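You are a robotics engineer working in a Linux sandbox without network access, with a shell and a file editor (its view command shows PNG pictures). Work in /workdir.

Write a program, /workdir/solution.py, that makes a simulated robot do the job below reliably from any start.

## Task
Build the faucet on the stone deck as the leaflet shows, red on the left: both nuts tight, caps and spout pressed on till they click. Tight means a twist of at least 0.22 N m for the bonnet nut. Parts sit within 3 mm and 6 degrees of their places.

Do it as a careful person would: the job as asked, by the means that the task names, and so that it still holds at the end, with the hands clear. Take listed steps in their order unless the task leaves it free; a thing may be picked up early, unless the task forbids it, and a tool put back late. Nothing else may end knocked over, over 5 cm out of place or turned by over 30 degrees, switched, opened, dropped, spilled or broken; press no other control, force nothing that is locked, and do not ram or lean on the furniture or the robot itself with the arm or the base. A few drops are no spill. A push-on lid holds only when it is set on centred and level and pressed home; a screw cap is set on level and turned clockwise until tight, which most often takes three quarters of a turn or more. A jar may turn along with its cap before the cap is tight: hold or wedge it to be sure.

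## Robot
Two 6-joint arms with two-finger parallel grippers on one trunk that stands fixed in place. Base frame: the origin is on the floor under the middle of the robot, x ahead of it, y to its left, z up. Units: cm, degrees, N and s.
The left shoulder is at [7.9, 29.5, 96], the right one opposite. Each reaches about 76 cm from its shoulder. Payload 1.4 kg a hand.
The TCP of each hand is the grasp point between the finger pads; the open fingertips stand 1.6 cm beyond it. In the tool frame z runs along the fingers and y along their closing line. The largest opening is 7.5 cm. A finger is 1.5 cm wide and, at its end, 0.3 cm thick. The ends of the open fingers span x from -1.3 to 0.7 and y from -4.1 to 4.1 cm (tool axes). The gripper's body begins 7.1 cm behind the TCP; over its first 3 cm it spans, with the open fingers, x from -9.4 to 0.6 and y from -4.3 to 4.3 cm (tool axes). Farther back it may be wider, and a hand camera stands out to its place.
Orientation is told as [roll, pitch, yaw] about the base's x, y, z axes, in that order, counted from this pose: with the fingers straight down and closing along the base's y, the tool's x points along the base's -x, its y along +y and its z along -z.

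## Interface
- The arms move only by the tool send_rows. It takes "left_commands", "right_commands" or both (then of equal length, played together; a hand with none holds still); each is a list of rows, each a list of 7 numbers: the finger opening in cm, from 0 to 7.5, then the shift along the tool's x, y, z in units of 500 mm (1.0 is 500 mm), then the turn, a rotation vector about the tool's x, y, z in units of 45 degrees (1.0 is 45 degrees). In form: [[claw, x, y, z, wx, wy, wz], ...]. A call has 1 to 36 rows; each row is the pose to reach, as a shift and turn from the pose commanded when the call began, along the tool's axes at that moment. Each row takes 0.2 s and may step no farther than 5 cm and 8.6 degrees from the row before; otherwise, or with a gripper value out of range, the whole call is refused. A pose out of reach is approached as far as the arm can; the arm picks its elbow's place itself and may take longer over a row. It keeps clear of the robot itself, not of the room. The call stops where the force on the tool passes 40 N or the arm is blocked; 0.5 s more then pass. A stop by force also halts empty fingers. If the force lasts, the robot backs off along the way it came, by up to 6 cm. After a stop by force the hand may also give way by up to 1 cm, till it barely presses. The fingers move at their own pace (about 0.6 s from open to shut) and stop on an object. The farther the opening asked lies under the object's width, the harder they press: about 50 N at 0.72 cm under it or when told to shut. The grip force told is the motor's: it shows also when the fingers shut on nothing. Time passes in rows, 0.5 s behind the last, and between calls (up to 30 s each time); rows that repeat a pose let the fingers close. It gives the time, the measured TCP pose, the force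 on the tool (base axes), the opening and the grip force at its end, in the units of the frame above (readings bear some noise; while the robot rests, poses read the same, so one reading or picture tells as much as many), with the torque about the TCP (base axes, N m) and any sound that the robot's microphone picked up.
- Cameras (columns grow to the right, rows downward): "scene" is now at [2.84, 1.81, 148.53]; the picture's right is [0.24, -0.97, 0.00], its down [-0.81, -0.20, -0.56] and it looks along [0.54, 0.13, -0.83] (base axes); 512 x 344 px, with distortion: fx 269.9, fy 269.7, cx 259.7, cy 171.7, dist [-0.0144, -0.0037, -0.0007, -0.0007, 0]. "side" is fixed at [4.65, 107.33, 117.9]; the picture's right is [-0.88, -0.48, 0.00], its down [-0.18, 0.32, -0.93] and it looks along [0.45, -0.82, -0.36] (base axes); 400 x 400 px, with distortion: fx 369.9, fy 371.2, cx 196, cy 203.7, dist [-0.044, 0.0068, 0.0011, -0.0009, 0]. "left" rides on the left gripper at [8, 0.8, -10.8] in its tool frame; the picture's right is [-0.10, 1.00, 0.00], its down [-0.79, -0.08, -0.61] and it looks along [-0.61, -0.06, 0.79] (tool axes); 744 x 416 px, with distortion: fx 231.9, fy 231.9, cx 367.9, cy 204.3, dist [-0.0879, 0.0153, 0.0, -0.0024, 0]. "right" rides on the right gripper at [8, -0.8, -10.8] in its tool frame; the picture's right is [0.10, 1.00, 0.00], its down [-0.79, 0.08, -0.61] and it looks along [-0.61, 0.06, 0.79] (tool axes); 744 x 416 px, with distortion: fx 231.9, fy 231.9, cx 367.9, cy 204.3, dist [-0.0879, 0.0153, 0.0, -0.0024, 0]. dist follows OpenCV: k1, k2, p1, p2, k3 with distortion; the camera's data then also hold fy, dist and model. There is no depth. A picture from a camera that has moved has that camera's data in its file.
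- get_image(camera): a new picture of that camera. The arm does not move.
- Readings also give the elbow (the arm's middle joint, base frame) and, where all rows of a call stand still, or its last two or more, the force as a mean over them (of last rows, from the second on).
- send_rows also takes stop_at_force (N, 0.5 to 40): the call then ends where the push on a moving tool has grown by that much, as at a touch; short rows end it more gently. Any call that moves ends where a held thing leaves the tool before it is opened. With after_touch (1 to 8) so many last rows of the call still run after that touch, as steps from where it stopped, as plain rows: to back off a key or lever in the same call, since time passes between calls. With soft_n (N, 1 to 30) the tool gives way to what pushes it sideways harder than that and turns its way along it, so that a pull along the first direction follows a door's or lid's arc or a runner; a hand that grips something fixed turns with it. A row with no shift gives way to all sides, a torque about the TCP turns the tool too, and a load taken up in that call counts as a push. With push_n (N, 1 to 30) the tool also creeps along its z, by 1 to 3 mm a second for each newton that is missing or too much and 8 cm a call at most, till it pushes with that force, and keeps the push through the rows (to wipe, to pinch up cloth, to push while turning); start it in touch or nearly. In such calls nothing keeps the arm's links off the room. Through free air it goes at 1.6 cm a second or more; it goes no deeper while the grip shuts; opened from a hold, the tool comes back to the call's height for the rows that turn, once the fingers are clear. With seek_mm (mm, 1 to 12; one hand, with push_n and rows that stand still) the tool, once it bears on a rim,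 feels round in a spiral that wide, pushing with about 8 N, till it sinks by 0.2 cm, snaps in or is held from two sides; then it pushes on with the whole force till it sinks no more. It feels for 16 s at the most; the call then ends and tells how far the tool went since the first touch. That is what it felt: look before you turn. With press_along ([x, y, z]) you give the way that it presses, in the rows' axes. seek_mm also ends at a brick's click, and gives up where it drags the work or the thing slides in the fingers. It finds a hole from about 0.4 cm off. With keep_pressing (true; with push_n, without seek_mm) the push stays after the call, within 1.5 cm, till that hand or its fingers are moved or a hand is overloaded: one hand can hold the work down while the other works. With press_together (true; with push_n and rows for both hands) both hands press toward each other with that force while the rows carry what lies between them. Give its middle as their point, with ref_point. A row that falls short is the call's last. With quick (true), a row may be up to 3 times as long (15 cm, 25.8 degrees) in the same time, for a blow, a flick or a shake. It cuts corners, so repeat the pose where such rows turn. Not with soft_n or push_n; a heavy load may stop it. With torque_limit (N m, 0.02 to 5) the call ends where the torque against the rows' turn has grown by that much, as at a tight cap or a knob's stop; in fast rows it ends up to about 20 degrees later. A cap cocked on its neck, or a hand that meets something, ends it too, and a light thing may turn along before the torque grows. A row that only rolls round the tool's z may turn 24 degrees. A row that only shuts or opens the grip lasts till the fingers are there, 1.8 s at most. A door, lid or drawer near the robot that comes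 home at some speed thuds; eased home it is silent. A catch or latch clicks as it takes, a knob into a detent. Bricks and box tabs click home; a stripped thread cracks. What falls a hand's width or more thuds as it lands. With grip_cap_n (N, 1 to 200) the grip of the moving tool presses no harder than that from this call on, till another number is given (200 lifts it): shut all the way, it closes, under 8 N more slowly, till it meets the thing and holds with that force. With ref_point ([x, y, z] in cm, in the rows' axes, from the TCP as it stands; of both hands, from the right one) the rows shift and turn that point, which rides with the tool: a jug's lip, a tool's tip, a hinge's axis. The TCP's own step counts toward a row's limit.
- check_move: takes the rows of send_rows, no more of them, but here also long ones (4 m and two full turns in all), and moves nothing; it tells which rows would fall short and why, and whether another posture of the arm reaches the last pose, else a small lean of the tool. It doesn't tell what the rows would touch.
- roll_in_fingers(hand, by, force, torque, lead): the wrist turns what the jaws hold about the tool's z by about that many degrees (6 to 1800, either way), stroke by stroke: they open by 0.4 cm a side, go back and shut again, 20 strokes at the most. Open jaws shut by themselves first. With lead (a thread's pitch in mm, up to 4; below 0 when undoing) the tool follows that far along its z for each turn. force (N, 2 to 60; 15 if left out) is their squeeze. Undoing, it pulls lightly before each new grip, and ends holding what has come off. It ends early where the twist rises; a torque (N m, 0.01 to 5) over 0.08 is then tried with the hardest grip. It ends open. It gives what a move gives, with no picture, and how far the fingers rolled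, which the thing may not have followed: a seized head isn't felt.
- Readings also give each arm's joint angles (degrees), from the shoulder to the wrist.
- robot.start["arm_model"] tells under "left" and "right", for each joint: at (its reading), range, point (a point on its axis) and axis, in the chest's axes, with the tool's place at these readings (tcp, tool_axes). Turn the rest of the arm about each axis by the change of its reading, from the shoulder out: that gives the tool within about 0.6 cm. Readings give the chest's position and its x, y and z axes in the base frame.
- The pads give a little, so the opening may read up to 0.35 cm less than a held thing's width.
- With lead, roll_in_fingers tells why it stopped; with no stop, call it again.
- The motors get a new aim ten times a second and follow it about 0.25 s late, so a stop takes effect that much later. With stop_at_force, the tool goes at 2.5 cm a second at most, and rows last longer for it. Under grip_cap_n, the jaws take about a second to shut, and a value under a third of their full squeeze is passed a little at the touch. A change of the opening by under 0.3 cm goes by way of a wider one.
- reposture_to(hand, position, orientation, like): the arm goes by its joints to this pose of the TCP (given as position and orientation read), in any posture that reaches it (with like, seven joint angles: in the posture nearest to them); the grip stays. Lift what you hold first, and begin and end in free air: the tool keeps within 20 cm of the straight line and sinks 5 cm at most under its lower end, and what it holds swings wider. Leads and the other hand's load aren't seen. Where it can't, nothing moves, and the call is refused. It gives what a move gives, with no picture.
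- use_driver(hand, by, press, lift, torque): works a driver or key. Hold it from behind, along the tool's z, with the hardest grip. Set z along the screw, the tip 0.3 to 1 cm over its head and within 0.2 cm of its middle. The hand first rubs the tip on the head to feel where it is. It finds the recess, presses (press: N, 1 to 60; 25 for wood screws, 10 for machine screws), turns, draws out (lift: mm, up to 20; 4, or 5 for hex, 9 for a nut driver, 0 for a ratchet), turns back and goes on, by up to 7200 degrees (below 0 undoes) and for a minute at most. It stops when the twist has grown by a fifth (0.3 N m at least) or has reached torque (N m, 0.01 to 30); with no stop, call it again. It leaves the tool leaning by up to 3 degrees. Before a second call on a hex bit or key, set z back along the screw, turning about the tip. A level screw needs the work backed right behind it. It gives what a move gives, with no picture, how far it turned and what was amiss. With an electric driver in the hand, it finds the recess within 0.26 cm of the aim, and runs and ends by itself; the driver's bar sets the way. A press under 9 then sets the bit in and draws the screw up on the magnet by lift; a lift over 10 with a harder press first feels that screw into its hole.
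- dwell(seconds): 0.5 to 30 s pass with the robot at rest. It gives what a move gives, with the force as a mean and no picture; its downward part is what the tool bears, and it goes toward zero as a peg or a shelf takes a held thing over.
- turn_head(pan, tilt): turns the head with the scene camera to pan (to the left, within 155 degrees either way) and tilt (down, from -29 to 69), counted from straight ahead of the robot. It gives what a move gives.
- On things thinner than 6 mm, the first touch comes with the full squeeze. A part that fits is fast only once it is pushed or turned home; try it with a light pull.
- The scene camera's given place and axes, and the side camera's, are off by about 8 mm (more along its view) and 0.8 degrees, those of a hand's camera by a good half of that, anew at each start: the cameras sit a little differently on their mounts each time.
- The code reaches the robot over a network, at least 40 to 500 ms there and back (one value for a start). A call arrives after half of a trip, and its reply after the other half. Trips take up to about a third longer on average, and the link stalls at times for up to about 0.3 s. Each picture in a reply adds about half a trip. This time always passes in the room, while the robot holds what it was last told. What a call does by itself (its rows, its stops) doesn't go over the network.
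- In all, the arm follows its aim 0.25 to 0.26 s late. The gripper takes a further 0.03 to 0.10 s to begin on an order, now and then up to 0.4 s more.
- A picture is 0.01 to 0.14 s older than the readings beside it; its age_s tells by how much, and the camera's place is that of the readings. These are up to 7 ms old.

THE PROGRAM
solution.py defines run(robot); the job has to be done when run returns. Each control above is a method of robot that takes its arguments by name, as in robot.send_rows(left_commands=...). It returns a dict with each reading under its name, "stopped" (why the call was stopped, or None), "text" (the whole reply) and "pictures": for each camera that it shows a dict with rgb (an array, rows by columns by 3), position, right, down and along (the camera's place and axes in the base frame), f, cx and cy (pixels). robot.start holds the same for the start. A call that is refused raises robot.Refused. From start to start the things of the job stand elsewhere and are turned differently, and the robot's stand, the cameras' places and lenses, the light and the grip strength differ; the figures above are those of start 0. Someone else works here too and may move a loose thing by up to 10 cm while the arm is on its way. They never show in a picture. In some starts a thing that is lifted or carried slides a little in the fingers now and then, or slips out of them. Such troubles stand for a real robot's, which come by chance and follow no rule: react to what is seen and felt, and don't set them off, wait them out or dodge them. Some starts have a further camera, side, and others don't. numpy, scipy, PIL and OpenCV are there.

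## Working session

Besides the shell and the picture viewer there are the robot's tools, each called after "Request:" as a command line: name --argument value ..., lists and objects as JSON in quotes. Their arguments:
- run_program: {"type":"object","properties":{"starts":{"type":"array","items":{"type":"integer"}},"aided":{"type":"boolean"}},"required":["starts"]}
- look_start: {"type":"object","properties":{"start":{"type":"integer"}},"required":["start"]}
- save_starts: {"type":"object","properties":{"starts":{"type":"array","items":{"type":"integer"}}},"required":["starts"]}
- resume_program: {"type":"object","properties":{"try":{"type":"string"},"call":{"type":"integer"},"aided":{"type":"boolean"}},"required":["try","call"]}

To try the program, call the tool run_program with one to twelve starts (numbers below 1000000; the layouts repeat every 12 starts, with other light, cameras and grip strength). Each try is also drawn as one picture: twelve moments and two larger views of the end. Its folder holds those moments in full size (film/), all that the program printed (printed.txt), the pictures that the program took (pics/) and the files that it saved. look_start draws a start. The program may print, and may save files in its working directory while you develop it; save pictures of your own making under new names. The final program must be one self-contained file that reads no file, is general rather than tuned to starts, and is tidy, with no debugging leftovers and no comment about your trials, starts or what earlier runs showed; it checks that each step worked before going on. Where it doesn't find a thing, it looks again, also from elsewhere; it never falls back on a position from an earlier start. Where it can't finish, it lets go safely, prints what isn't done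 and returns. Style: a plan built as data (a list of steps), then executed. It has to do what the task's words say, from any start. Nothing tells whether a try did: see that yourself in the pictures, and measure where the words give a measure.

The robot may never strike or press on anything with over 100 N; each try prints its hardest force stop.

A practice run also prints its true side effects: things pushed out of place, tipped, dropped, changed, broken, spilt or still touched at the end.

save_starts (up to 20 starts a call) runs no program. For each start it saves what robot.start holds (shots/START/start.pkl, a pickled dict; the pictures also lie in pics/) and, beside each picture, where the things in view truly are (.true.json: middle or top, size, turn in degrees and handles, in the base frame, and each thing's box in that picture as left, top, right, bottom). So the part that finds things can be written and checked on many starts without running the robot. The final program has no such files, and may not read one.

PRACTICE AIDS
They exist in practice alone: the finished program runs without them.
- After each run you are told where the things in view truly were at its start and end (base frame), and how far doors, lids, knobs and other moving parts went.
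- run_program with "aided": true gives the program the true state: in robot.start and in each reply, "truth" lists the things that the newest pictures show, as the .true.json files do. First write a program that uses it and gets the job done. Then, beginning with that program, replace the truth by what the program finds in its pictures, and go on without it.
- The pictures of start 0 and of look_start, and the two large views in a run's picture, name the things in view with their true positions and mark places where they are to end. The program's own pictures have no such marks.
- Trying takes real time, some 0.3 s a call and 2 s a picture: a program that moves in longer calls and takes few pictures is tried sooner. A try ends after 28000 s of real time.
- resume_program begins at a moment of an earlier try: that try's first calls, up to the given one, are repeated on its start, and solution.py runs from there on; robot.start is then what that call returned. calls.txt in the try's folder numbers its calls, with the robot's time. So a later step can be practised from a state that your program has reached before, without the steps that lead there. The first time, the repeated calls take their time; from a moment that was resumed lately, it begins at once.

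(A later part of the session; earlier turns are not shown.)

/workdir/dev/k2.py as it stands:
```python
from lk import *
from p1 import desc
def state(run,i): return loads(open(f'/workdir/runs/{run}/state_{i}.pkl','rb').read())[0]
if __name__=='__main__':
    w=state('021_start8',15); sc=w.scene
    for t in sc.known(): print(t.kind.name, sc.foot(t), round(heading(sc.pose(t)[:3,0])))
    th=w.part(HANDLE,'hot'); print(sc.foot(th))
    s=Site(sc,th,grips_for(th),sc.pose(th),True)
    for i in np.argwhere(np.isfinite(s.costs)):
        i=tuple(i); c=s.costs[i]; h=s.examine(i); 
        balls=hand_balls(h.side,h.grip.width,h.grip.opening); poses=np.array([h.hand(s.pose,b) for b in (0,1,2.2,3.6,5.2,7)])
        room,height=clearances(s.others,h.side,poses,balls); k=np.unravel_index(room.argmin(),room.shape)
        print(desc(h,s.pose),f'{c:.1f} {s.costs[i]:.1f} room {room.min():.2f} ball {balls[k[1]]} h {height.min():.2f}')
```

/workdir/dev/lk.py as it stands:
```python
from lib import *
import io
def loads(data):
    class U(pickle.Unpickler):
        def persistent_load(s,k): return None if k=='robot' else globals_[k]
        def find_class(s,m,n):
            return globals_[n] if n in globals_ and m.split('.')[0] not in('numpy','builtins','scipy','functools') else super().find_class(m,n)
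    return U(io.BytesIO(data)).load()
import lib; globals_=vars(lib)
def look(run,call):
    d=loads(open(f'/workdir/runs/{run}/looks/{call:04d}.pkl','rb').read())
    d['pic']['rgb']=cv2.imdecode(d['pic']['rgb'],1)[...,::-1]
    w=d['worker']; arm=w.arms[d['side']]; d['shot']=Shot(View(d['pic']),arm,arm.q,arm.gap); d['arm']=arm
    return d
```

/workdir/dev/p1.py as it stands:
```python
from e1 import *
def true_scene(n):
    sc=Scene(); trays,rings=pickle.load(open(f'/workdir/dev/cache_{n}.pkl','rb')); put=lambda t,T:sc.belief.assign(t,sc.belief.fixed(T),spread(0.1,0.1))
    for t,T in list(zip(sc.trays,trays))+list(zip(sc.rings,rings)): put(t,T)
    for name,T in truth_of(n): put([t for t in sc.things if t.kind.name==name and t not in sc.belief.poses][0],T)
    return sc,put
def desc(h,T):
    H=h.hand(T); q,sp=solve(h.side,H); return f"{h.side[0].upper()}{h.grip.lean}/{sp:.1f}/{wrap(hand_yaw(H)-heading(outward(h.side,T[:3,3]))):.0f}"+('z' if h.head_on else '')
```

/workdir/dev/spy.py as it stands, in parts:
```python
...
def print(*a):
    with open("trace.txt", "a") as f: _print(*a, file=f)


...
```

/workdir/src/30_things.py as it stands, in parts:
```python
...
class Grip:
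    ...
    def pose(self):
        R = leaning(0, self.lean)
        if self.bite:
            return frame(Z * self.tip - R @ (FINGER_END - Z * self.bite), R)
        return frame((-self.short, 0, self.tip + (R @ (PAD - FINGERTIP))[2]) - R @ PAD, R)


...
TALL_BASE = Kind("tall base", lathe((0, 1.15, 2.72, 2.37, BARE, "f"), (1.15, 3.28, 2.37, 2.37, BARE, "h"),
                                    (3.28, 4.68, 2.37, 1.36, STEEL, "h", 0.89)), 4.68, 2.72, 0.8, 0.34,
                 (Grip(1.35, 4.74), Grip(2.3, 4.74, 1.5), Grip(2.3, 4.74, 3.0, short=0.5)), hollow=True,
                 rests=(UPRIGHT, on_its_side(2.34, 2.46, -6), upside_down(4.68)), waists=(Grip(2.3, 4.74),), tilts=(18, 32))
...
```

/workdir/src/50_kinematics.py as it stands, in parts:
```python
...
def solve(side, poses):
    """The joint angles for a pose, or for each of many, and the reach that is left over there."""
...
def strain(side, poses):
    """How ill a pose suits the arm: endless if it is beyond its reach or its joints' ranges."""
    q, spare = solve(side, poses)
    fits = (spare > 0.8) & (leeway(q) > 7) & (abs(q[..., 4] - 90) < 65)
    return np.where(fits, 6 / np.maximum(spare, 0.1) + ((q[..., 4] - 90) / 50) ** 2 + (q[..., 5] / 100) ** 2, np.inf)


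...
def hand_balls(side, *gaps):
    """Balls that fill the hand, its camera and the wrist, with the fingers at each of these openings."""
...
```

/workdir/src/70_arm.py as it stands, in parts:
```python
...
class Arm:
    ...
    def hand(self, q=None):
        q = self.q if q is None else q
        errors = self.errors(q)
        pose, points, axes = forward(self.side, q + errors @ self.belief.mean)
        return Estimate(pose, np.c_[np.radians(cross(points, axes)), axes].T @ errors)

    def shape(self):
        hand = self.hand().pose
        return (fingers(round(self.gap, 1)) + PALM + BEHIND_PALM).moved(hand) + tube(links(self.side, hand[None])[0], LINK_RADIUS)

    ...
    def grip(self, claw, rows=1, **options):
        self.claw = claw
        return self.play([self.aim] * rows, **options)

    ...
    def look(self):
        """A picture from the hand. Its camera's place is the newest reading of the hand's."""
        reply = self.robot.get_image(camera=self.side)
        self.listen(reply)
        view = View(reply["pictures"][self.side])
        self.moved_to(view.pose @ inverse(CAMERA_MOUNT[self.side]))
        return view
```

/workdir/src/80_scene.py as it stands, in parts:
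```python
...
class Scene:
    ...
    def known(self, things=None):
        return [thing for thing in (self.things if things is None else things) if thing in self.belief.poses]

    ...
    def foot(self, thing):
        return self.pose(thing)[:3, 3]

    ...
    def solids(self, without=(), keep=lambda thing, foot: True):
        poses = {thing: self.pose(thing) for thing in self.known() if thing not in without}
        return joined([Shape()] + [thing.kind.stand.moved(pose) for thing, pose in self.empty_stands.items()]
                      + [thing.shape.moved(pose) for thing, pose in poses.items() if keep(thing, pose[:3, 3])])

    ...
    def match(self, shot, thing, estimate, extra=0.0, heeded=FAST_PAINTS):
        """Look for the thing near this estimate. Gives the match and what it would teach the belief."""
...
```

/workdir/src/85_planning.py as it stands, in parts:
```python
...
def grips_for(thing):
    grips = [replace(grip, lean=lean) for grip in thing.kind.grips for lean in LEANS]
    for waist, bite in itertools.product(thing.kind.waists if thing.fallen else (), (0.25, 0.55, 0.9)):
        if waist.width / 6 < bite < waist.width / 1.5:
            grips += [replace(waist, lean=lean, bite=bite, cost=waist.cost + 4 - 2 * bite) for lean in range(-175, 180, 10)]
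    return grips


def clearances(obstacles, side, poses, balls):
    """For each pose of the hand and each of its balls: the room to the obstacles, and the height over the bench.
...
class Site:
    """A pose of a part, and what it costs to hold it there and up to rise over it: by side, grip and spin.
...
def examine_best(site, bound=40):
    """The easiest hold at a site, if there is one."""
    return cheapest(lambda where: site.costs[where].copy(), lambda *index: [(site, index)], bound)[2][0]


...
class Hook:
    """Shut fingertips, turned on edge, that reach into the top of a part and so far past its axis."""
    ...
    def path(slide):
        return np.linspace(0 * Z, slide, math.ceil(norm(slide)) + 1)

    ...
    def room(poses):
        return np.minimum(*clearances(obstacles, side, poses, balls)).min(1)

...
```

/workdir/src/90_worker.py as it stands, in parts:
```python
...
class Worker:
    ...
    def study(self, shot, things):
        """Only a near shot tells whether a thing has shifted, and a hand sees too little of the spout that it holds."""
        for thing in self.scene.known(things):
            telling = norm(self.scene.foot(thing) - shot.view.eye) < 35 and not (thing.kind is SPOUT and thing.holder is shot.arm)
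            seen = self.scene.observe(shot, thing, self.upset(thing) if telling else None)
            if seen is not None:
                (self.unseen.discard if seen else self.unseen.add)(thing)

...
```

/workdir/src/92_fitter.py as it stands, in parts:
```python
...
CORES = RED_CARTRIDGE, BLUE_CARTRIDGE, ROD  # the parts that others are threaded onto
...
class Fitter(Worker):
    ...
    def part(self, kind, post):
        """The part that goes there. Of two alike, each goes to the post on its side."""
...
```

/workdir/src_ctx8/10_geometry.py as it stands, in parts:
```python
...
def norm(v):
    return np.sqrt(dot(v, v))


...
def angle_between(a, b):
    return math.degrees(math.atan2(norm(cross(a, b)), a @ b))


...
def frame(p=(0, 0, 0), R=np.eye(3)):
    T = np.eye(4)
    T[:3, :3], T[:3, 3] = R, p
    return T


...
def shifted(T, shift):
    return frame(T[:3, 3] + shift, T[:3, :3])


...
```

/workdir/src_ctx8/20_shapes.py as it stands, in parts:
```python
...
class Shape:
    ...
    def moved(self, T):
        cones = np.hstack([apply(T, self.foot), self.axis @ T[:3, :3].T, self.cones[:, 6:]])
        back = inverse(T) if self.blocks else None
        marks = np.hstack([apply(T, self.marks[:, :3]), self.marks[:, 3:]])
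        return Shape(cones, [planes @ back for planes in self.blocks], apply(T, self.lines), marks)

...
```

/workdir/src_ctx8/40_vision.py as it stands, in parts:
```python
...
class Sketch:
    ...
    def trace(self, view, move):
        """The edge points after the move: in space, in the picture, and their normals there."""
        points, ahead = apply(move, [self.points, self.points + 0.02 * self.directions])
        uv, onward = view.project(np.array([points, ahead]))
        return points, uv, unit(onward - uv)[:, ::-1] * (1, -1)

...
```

```bash
cd /workdir/dev; cat > q8.py <<'EOF'
from lk import *
for run in sorted(os.path.basename(p) for p in glob.glob('/workdir/runs/024_start*')):
    s=''
    for i in (5,8,11,15,18,21,25,31,33):
        try: w=loads(open(f'/workdir/runs/{run}/state_{i}.pkl','rb').read())[0]
        except Exception: continue
        sc=w.scene; s+=f' |{i}'
        for t in sc.parts:
            if t.kind in CORES and t.fitted:
                P=sc.belief.poses[t]; s+=f' {angle_between(P[:3,2],Z):.1f}'
    print(run,s)
prev=None
for f in sorted(glob.glob('/workdir/runs/024_start41/looks/*.pkl')):
    c=int(os.path.basename(f)[:4])
    if c>400: break
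    L=loads(open(f,'rb').read()); w=L['worker']; sc=w.scene; t=sc.parts[0]
    if t.fitted:
        P=sc.belief.poses[t]; v=P[:2,2]*57
        if prev is None or norm(v-prev)>0.25: print(c,v,P[:3,3],'prev look',pc,pt)
        prev=v
    pc,pt=c,[x.kind.name for x in L['things']]
EOF
python3 q8.py
```

```text
024_start36  |5 0.3 0.5 |8 1.0 0.4 |11 1.0 0.4 |15 1.3 0.4 |18 1.2 0.4 |21 1.2 0.4 |25 1.1 0.3 |31 1.1 0.3 0.2 |33 1.1 0.3 0.2
024_start37  |5 0.5 0.1 |8 0.9 0.1 |11 0.9 0.4
024_start38  |5 0.2 0.4 |8 0.2 0.3 |11 0.2 0.8 |15 0.5 0.7 |18 0.1 0.7 |21 0.1 0.3 |25 0.2 0.2 |31 0.1 0.3 0.5 |33 0.1 0.3 0.5
024_start39  |5 0.4 1.0 |8 0.7 1.0 |11 0.7 0.2 |15 0.9 0.1 |18 0.6 0.1 |21 0.6 0.4 |25 0.6 0.3 |31 0.6 0.3 0.5 |33 0.6 0.3 1.2
024_start40  |5 0.4 0.7 |8 0.5 0.7 |11 0.5 0.5 |15 0.6 0.5 |18 0.4 0.4 |21 0.4 0.5 |25 0.5 0.5 |31 0.5 0.4 0.4 |33 0.5 0.4 0.6
024_start41  |5 0.5 0.2 |8 1.5 0.1 |11 1.5 0.4 |15 1.9 0.5 |18 1.1 0.4 |21 1.1 0.3 |25 1.1 0.4 |31 1.1 0.5 1.3 |33 1.1 0.5 1.3
45 [0. 0.] [-1.  10.2  6.6] prev look 38 ['deck', 'red cartridge']
49 [-0.45  0.27] [-1.01 10.21  6.6 ] prev look 45 ['deck', 'red cartridge']
96 [-0.59  0.72] [-1.02 10.23  6.59] prev look 94 ['deck', 'red cartridge', 'bonnet nut']
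103 [-0.72  1.19] [-1.03 10.24  6.57] prev look 96 ['deck', 'red cartridge', 'bonnet nut']
114 [-0.79  1.51] [-1.03 10.25  6.57] prev look 103 ['deck', 'red cartridge', 'bonnet nut']
118 [-0.74  1.26] [-1.02 10.24  6.57] prev look 116 ['deck', 'tray', 'tray', 'red cartridge', 'bonnet nut']
```

```bash
cd /workdir; cat > dev/q9.py <<'EOF'
import re,glob,collections
cnt=collections.defaultdict(lambda:[0,0,0]); bad=[]
for f in sorted(glob.glob('/workdir/runs/02[1-9]_start*/trace.txt')):
    ins=False
    for l in open(f):
        m=re.match(r'STEP \d+ (\w+) (.*) (hot|cold|shank|guide)',l)
        if m: step=m.group(2); ab=''.join(w[0] for w in step.split()); ins=False
        if l.startswith('  insert'): ins=True
        elif 'press[' in l: ins=False
        elif ins and l.startswith('    look['):
            toks=[t for t in l.split(' err')[0].split()[1:] if ':' in t]
            if toks and toks[-1].split(':')[0]==ab:
                v=toks[-1].split(':')[1]; cnt[step][v[0]=='F']+=1
                if v[0]=='F': bad.append(f.split('/')[3]+l[3:130].rstrip())
            else: cnt[step][2]+=1
print(dict(cnt)); print('\n'.join(bad))
EOF
python3 dev/q9.py; awk '/STEP 34/,/STEP 36/' runs/024_start41/trace.txt | cut -c1-200
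```

```text
{'red cartridge': [45, 0, 0], 'blue cartridge': [45, 0, 0], 'bonnet nut': [96, 0, 0], 'tall base': [84, 0, 0], 'cross handle': [87, 0, 0], 'red index cap': [48, 0, 0], 'blue index cap': [42, 0, 0], 'gasket': [54, 0, 0], 'low base': [63, 0, 0], 'lift rod': [50, 1, 0], 'white rod cap': [48, 0, 0], 'spout': [36, 3, 0]}
021_start3 look[700] s:F.24/.23 err [ 0.66  0.04 -0.73] tilt 13/3 yawerr 1 deckpos [-6.3  0.1] foot 7.7 yaw -1
021_start3 look[702] s:F.22/.22 err [ 0.62 -0.01 -0.88] tilt 14/4 yawerr 1 deckpos [-6.6  0.3] foot 5.8 yaw -1
021_start3 look[707] s:F.23/.22 err [ 0.56 -0.09 -0.88] tilt 14/4 yawerr 1 deckpos [-5.2  0.1] foot 6.0 yaw -1
024_start41 look[610] d:T.74/.75 lr:F.30/.33 err [-0.02  0.01 -0.03] tilt 1/0 deckpos [3.66 0.26] foot 6.7
STEP 34 square spout shank call 715 t 1280.7 cpu 97
  approach spout at [51.96 25.19 83.66] left lean 45 tip 8.8 off 51 spare 11.2
    look[720] t:T.96 ch:T.28/.27 ric:T.77 s:T.35/.43 err [0.3  0.26 0.23] tilt 3/1 yawerr 4 deckpos [ 3.24 -1.02] foot 2.2 yaw 166
    look[722] s:T.38/.39 err [0.32 0.22 0.24] tilt 3/1 yawerr 4 deckpos [ 3.24 -1.02] foot 2.2 yaw 166
    crept in 4, miss [-0.06 -0.    0.02]
    shut gap 2.15 force 58.8
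    swung to -119 of -120 F [-6.2 -5.3 -6.5] T [-0.06  0.05  0.14] gap 2.15
    look[733] s:T.48/.51 err [ 0.15 -0.61 -0.54] tilt 5/1 yawerr -2 deckpos [-4.24 -3.26] foot 2.9 yaw 47
  approach spout at [51.95 25.19 83.22] left lean 45 tip 4.2 off 66 spare 8.9 head-on
    look[736] d:F.38/.38 t:T.84 tb:T.35 tb:T.37 ch:T.26/.26 ch:T.31/.32 ric:T.58 bic:T.50 g:T.82 lb:T.38 lr:T.39 wrc:T.29 s:T.32/.31 err [ 0.05 -0.46 -0.36] tilt 5/1 yawerr -2 deckpos [-4.24 -3.26] fo
    look[738] s:T.36/.39 err [ 0.06 -0.44 -0.29] tilt 5/1 yawerr -3 deckpos [-4.24 -3.26] foot 2.9 yaw 47
    crept in 4, miss [-0.03  0.01 -0.08]
    shut gap 2.69 force 58.9
square spout shank: the fingers missed the spout
  approach spout at [51.97 25.25 83.56] left lean 45 tip 4.2 off 65 spare 9.8 head-on
    look[747] d:F.41/.42 t:T.90 tb:T.34 tb:T.41 ch:T.27/.27 ch:T.33/.33 ric:T.59 bic:T.52 g:T.77 lb:T.34 lr:T.44 wrc:T.33 s:T.36/.36 err [ 0.28 -0.39 -0.15] tilt 4/1 yawerr -7 deckpos [-4.05 -3.38] fo
    look[749] s:T.42/.42 err [ 0.26 -0.4  -0.14] tilt 4/1 yawerr -7 deckpos [-4.05 -3.38] foot 2.9 yaw 51
    crept in 5, miss [ 0.03 -0.07  0.13]
    shut gap 2.68 force 59.0
square spout shank: the fingers missed the spout
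  approach spout at [52.   25.26 83.59] left lean 45 tip 4.2 off 65 spare 9.6 head-on
    look[759] d:T.42/.44 t:T.86 tb:T.35 tb:T.40 ch:T.28/.28 ch:T.35/.35 ric:T.58 bic:T.54 g:T.86 lb:T.38 lr:T.40 wrc:T.34 s:T.36/.36 err [ 0.26 -0.4  -0.13] tilt 4/1 yawerr -6 deckpos [-4.05 -3.38] fo
    look[761] s:T.40/.40 err [ 0.25 -0.4  -0.13] tilt 4/1 yawerr -6 deckpos [-4.05 -3.38] foot 2.8 yaw 51
    crept in 4, miss [-0.02  0.01 -0.12]
    shut gap 2.16 force 59.3
    swung to -28 of -30 F [ 12.8  -4.2 -12.3] T [ 0.24 -0.53  0.19] gap 2.15
    look[772] d:F.36/.37 lb:T.49 s:T.36/.36 err [-0.03 -0.27  0.15] tilt 3/1 yawerr -3 deckpos [-5.25 -1.3 ] foot 2.3 yaw 19
  approach spout at [52.02 25.22 83.35] left lean 41 tip 4.2 off 67 spare 8.3 head-on
    look[774] d:T.44/.45 t:T.80 tb:T.38 tb:T.46 ch:T.29/.29 ch:T.34/.34 ric:T.75 bic:T.57 g:T.84 lb:T.42 lr:T.32 wrc:T.34 s:T.39/.39 err [ 0.02 -0.23  0.06] tilt 3/2 yawerr -2 deckpos [-5.25 -1.3 ] fo
    look[776] s:T.42/.41 err [-0.04 -0.21  0.05] tilt 3/2 yawerr -1 deckpos [-5.25 -1.3 ] foot 2.3 yaw 19
    crept in 6, miss [-0.02 -0.02  0.13]
    shut gap 2.1 force 58.8
    swung to -15 of -16 F [  9.5  -3.6 -11.3] T [ 0.6  -0.51  0.07] gap 2.11
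    look[789] d:F.42/.43 g:T.84 lb:T.44 s:T.41/.41 err [-0.13 -0.19 -0.03] tilt 2/1 yawerr 1 deckpos [-5.31 -0.41] foot 2.4 yaw 4
  approach spout at [52.03 25.22 83.13] left lean 30 tip 4.2 off 64 spare 7.4
    look[791] t:T.95 tb:T.36 ch:T.26/.26 ch:T.28/.28 ric:T.82 bic:T.80 lb:T.38 wrc:T.36 s:T.43/.43 err [-0.09 -0.21 -0.03] tilt 2/0 yawerr 1 deckpos [-5.31 -0.41] foot 2.4 yaw 4
    look[793] s:T.47/.47 err [ 0.   -0.28 -0.05] tilt 2/1 yawerr 0 deckpos [-5.34 -0.54] foot 2.4 yaw 5
    crept in 4, miss [ 0.06  0.03 -0.03]
    shut gap 2.11 force 59.3
    swung to -4 of -5 F [10.3 -2.5 -2.8] T [0.05 0.   0.08] gap 2.11
    look[804] lb:T.51 s:T.44/.43 err [-0.1  -0.29  0.1 ] tilt 2/0 yawerr 0 deckpos [-5.37 -0.1 ] foot 2.4 yaw 0
STEP 35 press_home spout shank call 804 t 1431.3 cpu 116
  approach spout at [52.04 25.22 83.24] left lean 65 tip 4.2 off -9 spare 26.6 head-on
    look[807] d:F.38/.38 t:T.91 tb:T.43 tb:T.28 ch:T.21/.21 ch:T.33/.33 ric:F.25 bic:T.71 lb:T.41 lr:T.47 wrc:T.19 s:T.34/.34 err [-0.03 -0.1  -0.09] tilt 2/2 yawerr 1 deckpos [-5.37 -0.1 ] foot 2.4 y
    look[809] s:T.44/.45 err [-0.01 -0.13 -0.1 ] tilt 2/2 yawerr 1 deckpos [-5.37 -0.1 ] foot 2.4 yaw 0
    crept in 4, miss [0.07 0.02 0.05]
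    shut gap 2.09 force 58.6
    [815] heard: snap
    press[815] 8  F [-17.8   2.1  11.9] gap 2.09 foot 
    look[820] d:F.37/.38 g:T.90 lb:T.42 s:T.35/.34 err [ 0.47 -0.39 -0.11] tilt 0/1 yawerr -6 deckpos [-5.15 -0.08] foot 2.7 yaw 1
STEP 36 inspect call 820 t 1457.2 cpu 120
```

```bash
cd /workdir; ls runs/024_start37/film | head -30; cat dev/n9.py | head -30
```

```text
00_0s.png
01_25s.png
02_75s.png
03_105s.png
04_133s.png
05_166s.png
06_217s.png
07_278s.png
08_347s.png
09_461s.png
10_578s.png
11_709s.png
from p1 import *
def topview(n,S=7):
    sc,put=true_scene(n); im=np.full((int(75*S),int(150*S),3),255,np.uint8)
    P=lambda p:(int((88-p[1])*S),int((92-p[0])*S))
    for side in SIDES:
        for r in (60,70): cv2.circle(im,P(SHOULDER[side]),r*S,(200,200,200),1)
    for t in sc.known():
        T=sc.pose(t)
        if t.kind.large:
            h=SLAB_HALF if t is sc.deck else TRAY_HALF
            cv2.polylines(im,[np.array([P(apply(T,(*(h*s),0))) for s in ((1,1),(1,-1),(-1,-1),(-1,1))])],True,(255,0,0),1)
        else:
            cv2.circle(im,P(T[:3,3]),int((3.36 if t.kind is HANDLE else t.kind.radius)*S),(0,0,0),1); cv2.putText(im,''.join(w[0] for w in t.kind.name.split()),P(T[:3,3]),0,0.4,(0,0,200),1)
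    cv2.putText(im,str(n),(5,20),0,0.7,(0,0,0),2)
    return im
cv2.imwrite('/tmp/a.png',np.vstack([topview(int(a)) for a in sys.argv[1:]]))
```

View /workdir/runs/024_start37/film.png

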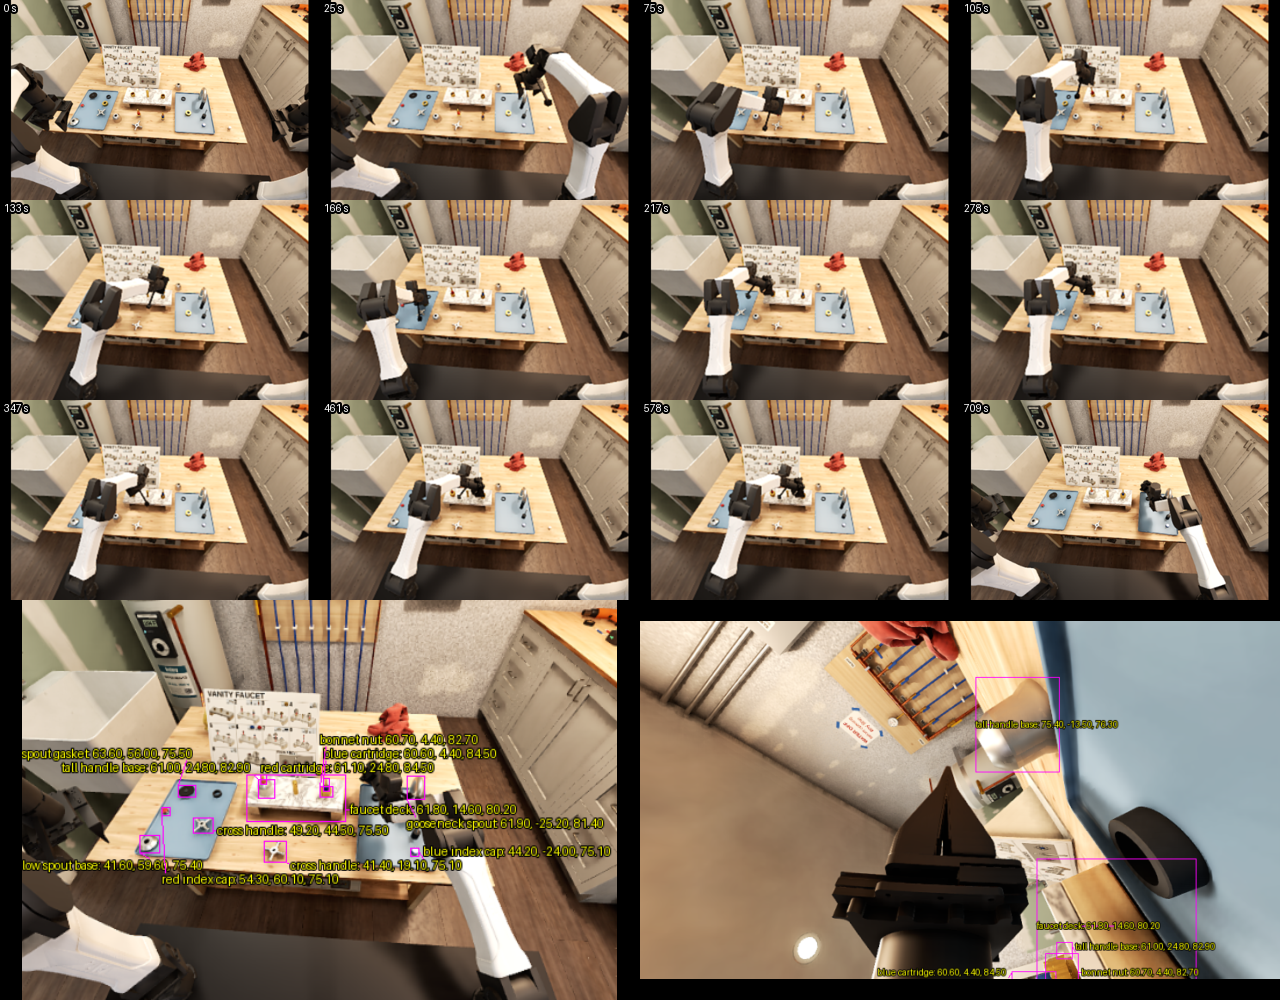

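```bash
cd /workdir/dev; cat > q10.py <<'EOF'
from k2 import *
d=look('024_start37',305); w=d['worker']; sc=w.scene; arm=w.arms['right']; th=w.part(TALL_BASE,'cold'); w.study(d['shot'],d['things'])
moves={m['call']:m for m in pickle.load(open('../runs/024_start37/moves.pkl','rb'))}
balls=hand_balls('right',0.0)
for t in sc.known():
    if norm(sc.foot(t)-sc.foot(th))<35: print(t.kind.name,sc.foot(t))
def rep(name,H):
    out=[]
    for t in sc.known():
        if t is th: continue
        r,h=clearances(t.shape.moved(sc.pose(t)),'right',[H],balls)
        if r.min()<4: out.append(f'{t.kind.name} {r.min():.1f} {balls[r.argmin()]}')
    print(name,H[:3,3],out,f'h {h.min():.1f}')
for c in (309,310,312):
    for k in ('aim','read'): rep(f'{c} {k}',arm.hand(solve('right',moves[c][k])[0]).pose)
w=state('024_start37',13); sc=w.scene; th=w.part(TALL_BASE,'cold'); hook=Hook(side='right', lean=74, roll=-50, aside=-7, past=0.4); top=sc.foot(th)+Z*4.68
for f in (0,.5,.9,1): rep(f'plan {f}',shifted(hook.hand(top),f*np.array([-1.68,-8.98,0])))
EOF
python3 q10.py; grep -h "drag " ../runs/02*/trace.txt | cut -c1-170; python3 n9.py 1 11
```

```text
deck [60.82 16.34 73.91]
tray [ 55.17 -14.48  74.04]
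empty holder [65.25 -7.76 74.25]
blue cartridge [60.1   6.12 80.57]
bonnet nut [60.12  6.12 81.77]
tall base [75.79 -3.86 73.91]
lift rod [ 51.   -21.15  74.48]
spout [ 66.79 -20.09  74.35]
309 aim [74.79 -3.98 79.35] ['deck 0.4 [-3.23  2.8  -8.6   1.9 ]', 'tray 3.3 [-0.9  2.8 -8.6  1.9]', 'empty holder 3.1 [  6.84   0.   -11.6    1.  ]', 'blue cartridge 4.0 [-7.9  2.8 -8.6  1.9]', 'bonnet nut 3.3 [-7.9  2.8 -8.6  1.9]', 'spout 3.1 [ 10.11  -2.   -11.99   0.45]'] h 1.8
309 read [74.86 -3.9  79.25] ['deck 0.3 [-3.23  2.8  -8.6   1.9 ]', 'tray 3.1 [-0.9  2.8 -8.6  1.9]', 'empty holder 2.8 [  6.84   0.   -11.6    1.  ]', 'blue cartridge 4.0 [-7.9  2.8 -8.6  1.9]', 'bonnet nut 3.3 [-7.9  2.8 -8.6  1.9]', 'spout 3.2 [ 10.11  -2.   -11.99   0.45]'] h 1.5
310 aim [ 73.29 -12.85  79.19] ['tray 1.4 [ 10.21  -1.   -11.99   0.45]', 'empty holder 3.9 [-0.9  2.8 -8.6  1.9]', 'lift rod 3.2 [ -4.4   0.  -19.    4. ]', 'spout 1.4 [-0.9 -2.8 -8.6  1.9]'] h 1.6
310 read [ 74.25 -11.6   78.7 ] ['tray 1.4 [ 10.11  -2.   -11.99   0.45]', 'empty holder 1.7 [-0.9  2.8 -8.6  1.9]', 'lift rod 2.0 [ -4.4   0.  -19.    4. ]', 'spout -0.1 [  9.09   0.11 -10.41   0.45]'] h -0.7
312 aim [ 74.33 -11.4   82.06] ['tray 2.4 [ 10.21  -1.   -11.99   0.45]', 'lift rod 3.0 [ -4.4   0.  -19.    4. ]', 'spout -0.3 [  9.09   0.11 -10.41   0.45]'] h 2.6
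312 read [ 74.41 -11.44  81.99] ['tray 2.2 [ 10.21  -1.   -11.99   0.45]', 'lift rod 2.8 [ -4.4   0.  -19.    4. ]', 'spout -0.4 [  9.09   0.11 -10.41   0.45]'] h 2.4
plan 0 [74.64 -4.16 79.09] ['deck 0.5 [-5.57  2.8  -8.6   1.9 ]', 'tray 3.0 [-0.9  2.8 -8.6  1.9]', 'empty holder 2.7 [  6.84   0.   -11.6    1.  ]', 'blue cartridge 3.9 [-7.9  2.8 -8.6  1.9]', 'bonnet nut 3.3 [-7.9  2.8 -8.6  1.9]', 'spout 3.1 [ 10.11  -2.   -11.99   0.45]'] h 1.6
plan 0.5 [73.8  -8.65 79.09] ['deck 1.9 [-7.9  2.8 -8.6  1.9]', 'tray 3.3 [0.46 0.2  0.48 0.2 ]', 'empty holder 2.7 [-0.9  2.8 -8.6  1.9]', 'spout 0.5 [  8.89  -1.88 -10.41   0.45]'] h 1.6
plan 0.9 [ 73.13 -12.25  79.09] ['tray 1.8 [ 10.21  -1.   -11.99   0.45]', 'empty holder 3.2 [-0.9  2.8 -8.6  1.9]', 'lift rod 3.6 [ -4.4   0.  -19.    4. ]', 'spout 1.3 [  8.73   0.15 -13.21   0.45]'] h 1.6
plan 1 [ 72.96 -13.14  79.09] ['tray 1.3 [ 10.21  -1.   -11.99   0.45]', 'empty holder 3.7 [-0.9  2.8 -8.6  1.9]', 'lift rod 3.0 [ -4.4   0.  -19.    4. ]', 'spout 1.3 [-0.9 -2.8 -8.6  1.9]'] h 1.6
  drag tall base at [70.03 15.22 73.89] Hook(side='left', lean=40, roll=-90, aside=-7) [-1.04 12.5   0.  ]
  drag tall base at [67.59 26.97 73.77] Hook(side='left', lean=40, roll=-90, aside=-7) [-1.12  4.49  0.  ]
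  drag tall base at [67.31 30.81 73.87] Hook(side='left', lean=40, roll=-90, aside=7) [-1.16  3.47  0.  ]
  drag low base at [74.91 53.35 73.69] Hook(side='left', lean=61, roll=-90, aside=14) [ -2.09 -11.49   0.  ]
  drag low base at [75.11 53.5  73.85] Hook(side='left', lean=61, roll=90, aside=-14) [-3.26 -5.43  0.  ]
  drag low base at [74.48 53.36 73.91] Hook(side='left', lean=55, roll=90, aside=-14) [-2.63 -9.48  0.  ]
  drag low base at [74.58 46.07 73.94] Hook(side='left', lean=55, roll=90, aside=-7) [-2.96 -1.19  0.  ]
  drag low base at [73.94 45.44 73.7 ] Hook(side='left', lean=55, roll=-90, aside=14) [-2.19 -5.46  0.  ]
  drag low base at [74.14 42.52 73.72] Hook(side='left', lean=55, roll=-90, aside=14) [-2.35 -2.35  0.  ]
  drag tall base at [75.76 -4.02 73.9 ] Hook(side='right', lean=74, roll=-50, aside=-7, past=0.4) [-1.68 -8.98  0.  ]
```

View /tmp/a.png

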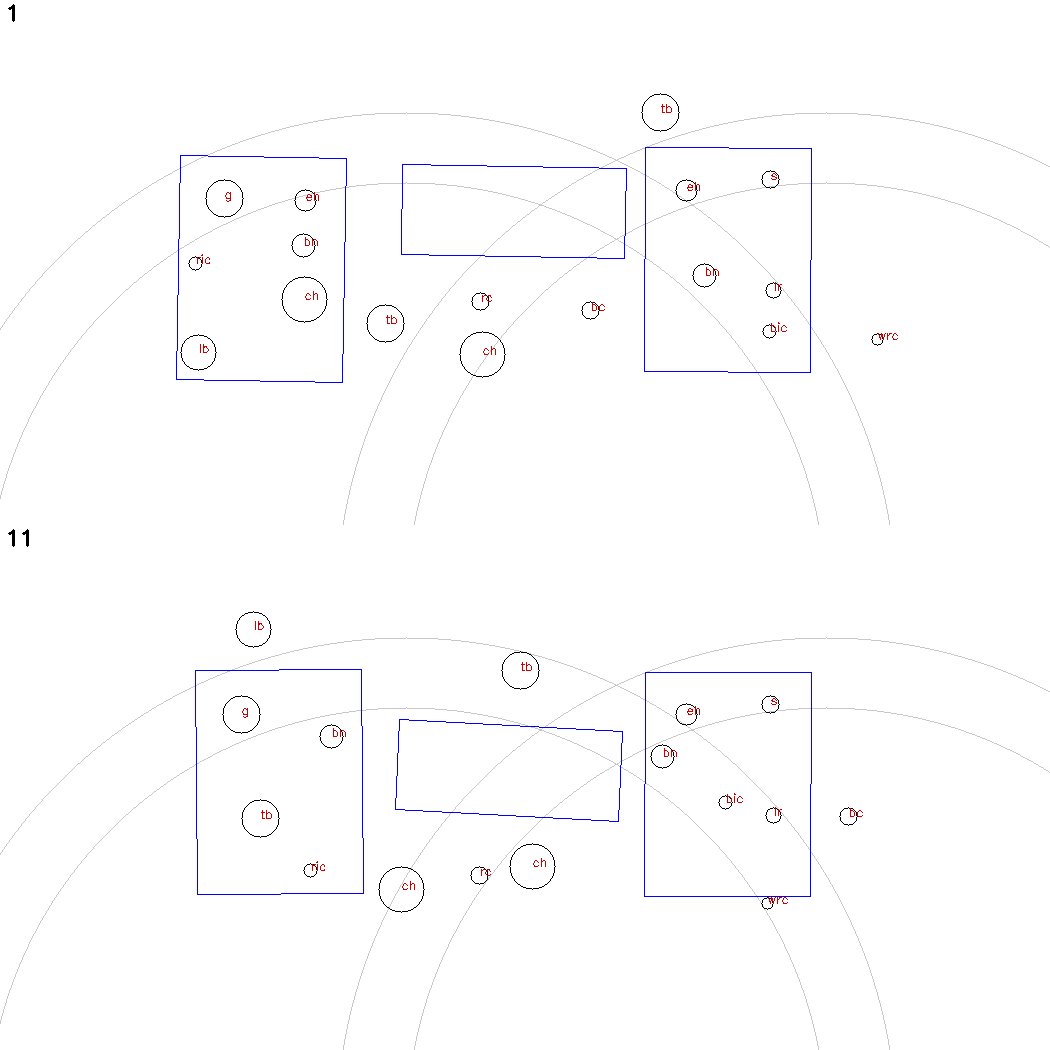

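```bash
cd /workdir/dev; grep -A3 "STEP 13" ../runs/021_start1/trace.txt | cut -c1-200; grep -A12 "STEP 13" ../runs/021_start1/trace.txt | tail -9 | cut -c1-200; cat > q11.py <<'EOF'
from k2 import *
w=state('024_start37',13); sc=w.scene; th=w.part(TALL_BASE,'cold'); foot=sc.foot(th); grips=grips_for(th); others=sc.solids([th]); print(foot)
for x in (0,-0.5,-1,-1.5):
    for y in (0,-2,-4,-6,-8):
        s=Site(sc,th,grips,frame(foot+(x,y,0)),True); pre=s.costs.min(); h=examine_best(s)
        print(x,y,f'room {sc.room(foot+(x,y,0),others):.1f} pre {pre:.1f} cost {s.costs.min():.1f}',h and (desc(h,s.pose),h.grip.tip,h.grip.short))
top=foot+Z*4.68
for slide in ((-1.5,-0.5,0),(-1.5,-2.5,0),(-1.5,-4.5,0)):
    res=[]
    for hk in itertools.starmap(Hook,itertools.product(['right'],(61,65,69,74,79),(90,-90,50,-50,20,-20),range(-28,29,7),(0.4,0.0))):
        poses=np.array([shifted(hk.hand(top),st) for st in (Z*2,0*Z,np.array(slide)/2,np.array(slide))]); st=strain('right',poses).max()
        if st<np.inf: res.append((np.minimum(*clearances(others,'right',poses,hand_balls('right',0.0))).min(),st,hk))
    res.sort(key=lambda r:-r[0]); print(slide,[(round(r,1),round(s,1),h.lean,h.roll,h.aside,h.past) for r,s,h in res[:6]].__repr__().replace('np.float64',''))
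EOF
python3 q11.py
```

```text
STEP 13 fit tall base cold call 319 t 685.6 cpu 85
fit tall base cold: the tall base is out of reach
  searched[319] tall base: truth [([61.0, 24.7, 82.9], 0), ([76.0, -6.3, 76.3], 0)] (array([75.81, -3.63, 73.86]), '', 'err [-0.16 -0.07  0.07] tilt 0/0')
fit tall base cold: the tall base is out of reach
  searched[325] tall base: truth [([61.0, 24.7, 82.9], 0), ([76.0, -6.3, 76.3], 0)] (array([ 66.  , -12.41,  76.74]), '', 'err [-10.76  -6.15   0.13] tilt 0/100')
fit tall base cold: the tall base is out of reach
  searched[329] tall base: truth [([61.0, 24.7, 82.9], 0), ([76.0, -6.3, 76.3], 0)] (array([75.77, -3.69, 73.96]), '', 'err [-0.07 -0.02  0.18] tilt 0/0')
fit tall base cold: the tall base is out of reach
  searched[334] tall base: truth [([61.0, 24.7, 82.9], 0), ([76.0, -6.3, 76.3], 0)] (array([ 68.04, -21.56,  77.02]), '', 'err [-10.02 -15.81   0.43] tilt 0/100')
fit tall base cold: the tall base is out of reach
  searched[338] tall base: truth [([61.0, 24.7, 82.9], 0), ([76.0, -6.3, 76.3], 0)] (array([65.99, -3.21, 77.18]), '', 'err [-10.63  -1.24   0.76] tilt 0/96')
  approach tall base at [65.99 -3.21 77.18] right lean -75 tip 2.3 bite 0.9 off 44 spare 1.4 head-on
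    look[344] d:F.33/.34 t:T.93 t:T.82 eh:T.83 bn:T.46 tb:T.44/.50 err [-10.82  -1.28   0.64] tilt 0/97
[75.76 -4.02 73.9 ]
0 0 room 5.0 pre inf cost inf None
0 -2 room 4.9 pre inf cost inf None
0 -4 room 4.8 pre inf cost inf None
0 -6 room 4.7 pre inf cost inf None
0 -8 room 4.6 pre 8.7 cost 13.3 ('R60/1.2/1', 2.3, 0.5)
-0.5 0 room 4.5 pre inf cost inf None
-0.5 -2 room 4.4 pre inf cost inf None
-0.5 -4 room 4.3 pre inf cost inf None
-0.5 -6 room 4.2 pre 8.9 cost 13.5 ('R60/1.2/-1', 2.3, 0.5)
-0.5 -8 room 4.1 pre 7.3 cost 11.9 ('R60/1.2/0', 2.3, 0.0)
-1 0 room 4.0 pre inf cost inf None
-1 -2 room 3.9 pre inf cost inf None
-1 -4 room 3.8 pre 9.5 cost 14.1 ('R60/1.1/-3', 2.3, 0.5)
-1 -6 room 3.7 pre 7.5 cost 12.1 ('R60/1.7/-1', 2.3, 0.5)
-1 -8 room 3.6 pre 5.9 cost 10.2 ('R56/1.1/0', 2.3, 0.5)
-1.5 0 room 3.5 pre inf cost inf None
-1.5 -2 room 3.4 pre 10.6 cost 15.2 ('R60/0.9/3', 2.3, 0.5)
-1.5 -4 room 3.3 pre 7.8 cost 12.4 ('R60/1.5/-3', 2.3, 0.5)
-1.5 -6 room 3.2 pre 6.0 cost 9.6 ('R56/1.0/-1', 2.3, 0.5)
-1.5 -8 room 3.2 pre 5.1 cost 8.5 ('R56/1.1/0', 2.3, 0.0)
(-1.5, -0.5, 0) [((2.2), (4.6), 61, -90, 21, 0.0), ((2.1), (4.2), 65, -90, 21, 0.4), ((2.0), (5.5), 61, -90, 21, 0.4), ((1.7), (3.7), 65, -90, 21, 0.0), ((1.7), (3.6), 69, -90, 21, 0.4), ((1.6), (6.7), 65, 50, 0, 0.0)]
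(-1.5, -2.5, 0) [((1.1), (4.6), 61, -90, 21, 0.0), ((1.1), (5.5), 61, -90, 21, 0.4), ((0.9), (6.7), 65, -50, 0, 0.0), ((0.8), (4.9), 61, -90, 14, 0.4), ((0.8), (3.8), 69, -50, 0, 0.0), ((0.7), (8.3), 61, 90, -28, 0.4)]
(-1.5, -4.5, 0) [((1.2), (8.3), 61, 90, -28, 0.4), ((0.9), (6.2), 61, 90, -28, 0.0), ((0.7), (5.5), 65, 90, -28, 0.4), ((0.6), (6.4), 69, -50, -7, 0.0), ((0.6), (5.5), 61, 90, -21, 0.4), ((0.5), (5.1), 74, -50, -7, 0.4)]
```

```bash
cd /workdir; awk '/STEP 18/,/searched/' runs/024_start40/trace.txt | cut -c1-200 | head -14; grep -A8 "STEP 8 " runs/024_start39/trace.txt | cut -c1-160; for s in 36 38 39 40 41; do awk '/STEP 33/,/STEP 34/' runs/024_start$s/trace.txt | grep -E "slip_on|align" | awk '{printf "%s ", ($1=="slip_on")? $0 : $3}'; echo; done
```

```text
STEP 18 fit cross handle cold call 374 t 758.7 cpu 104
  approach cross handle at [37.    3.57 74.03] left lean 41 tip 0.45 off -17 spare 25.0
    look[378] d:T.55/.57 t:T.88 ch:T.09/.35 err [-7.45 -1.61  0.12] tilt 0/1 yawerr -9
fit cross handle cold: the cross handle has moved
  approach cross handle at [36.09  1.57 74.1 ] left lean 41 tip 0.45 off -23 spare 24.1
    look[382] d:T.60/.59 t:T.91 ch:T.30/.48 err [-7.51 -2.33  0.09] tilt 0/2 yawerr -23
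    look[384] ch:T.34/.42 err [-6.91 -1.6   0.07] tilt 0/3 yawerr -19
    crept in 4, miss [-0.04  0.01 -0.06]
    shut gap 0.0 force 38.1
fit cross handle cold: the fingers missed the cross handle
  searched[391] cross handle: truth [([54.9, 27.0, 86.5], 0), ([43.8, 2.0, 75.1], 0)] (array([43.75,  3.44, 73.93]), '', 'err [ 0.02 -0.07  0.02] tilt 0/1 yawerr 2')
STEP 8 fit bonnet nut cold call 166 t 366.4 cpu 48
  approach bonnet nut at [55.46 -4.59 74.42] left lean 45 tip 0.45 off 7 spare 7.7
    look[170] t:T.68 eh:T.88 bic:T.70/.73 lr:T.75 s:T.82 bn:T.99 err [ 0.06 -0.04 -0.06] tilt 0/0
    look[172] bn:T.95 err [ 0.05 -0.02 -0.05] tilt 0/0
    crept in 5, miss [ 0.   -0.03  0.11]
    shut gap 3.71 force 58.9
    [179] stopped in row 8 (left hand): the held thing left the tool; the commanded pose is now the measured one
fit bonnet nut cold: the bonnet nut slipped out of the fingers
  searched[182] bonnet nut: truth [([54.0, 36.2, 82.7], 0), ([57.1, -4.0, 75.3], 0)] (array([55.86, -4.44, 74.31]), '', 'err [ 0.2  -0.12 -0.05] tilt 0/1')
  slip_on left lean 71 tip 10.6 off 1 spare 24.6 -0.00 -0.33 -0.40 -0.40 -0.40 -0.40 -0.00 -0.00 -0.40 -0.40 -0.40 -0.00 -0.00 -0.00 -0.40 -0.40 -0.00 -0.40 -0.40 
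  slip_on right lean 78 tip 10.6 off -45 spare 4.5 -1.20 -0.51 -0.40 -0.40 -0.40 -0.40 -0.40 -0.00 -0.40 -0.40 -0.40 -0.40 
  slip_on left lean 71 tip 10.6 off 4 spare 26.6 -0.13 -0.51 -0.40 -0.40 -0.40 -0.40 -0.40 -0.40 -0.00 -0.00 -0.40 -0.40 -0.40 -0.00 -0.00 
  slip_on right lean 71 tip 10.6 off -10 spare 5.8 0.00 0.00 -0.40 -0.40 -0.40 -0.40 -0.40 -0.40 -0.40 -0.00 -0.40 -0.40 -0.40 -0.40 
  slip_on right lean 78 tip 10.6 off -6 spare 5.2 -0.14 -0.05 -0.40 -0.40 -0.40 -0.40 -0.40 -0.40 -0.40 -0.00 -0.00 -0.00 -0.40 -0.40 -0.00 
```

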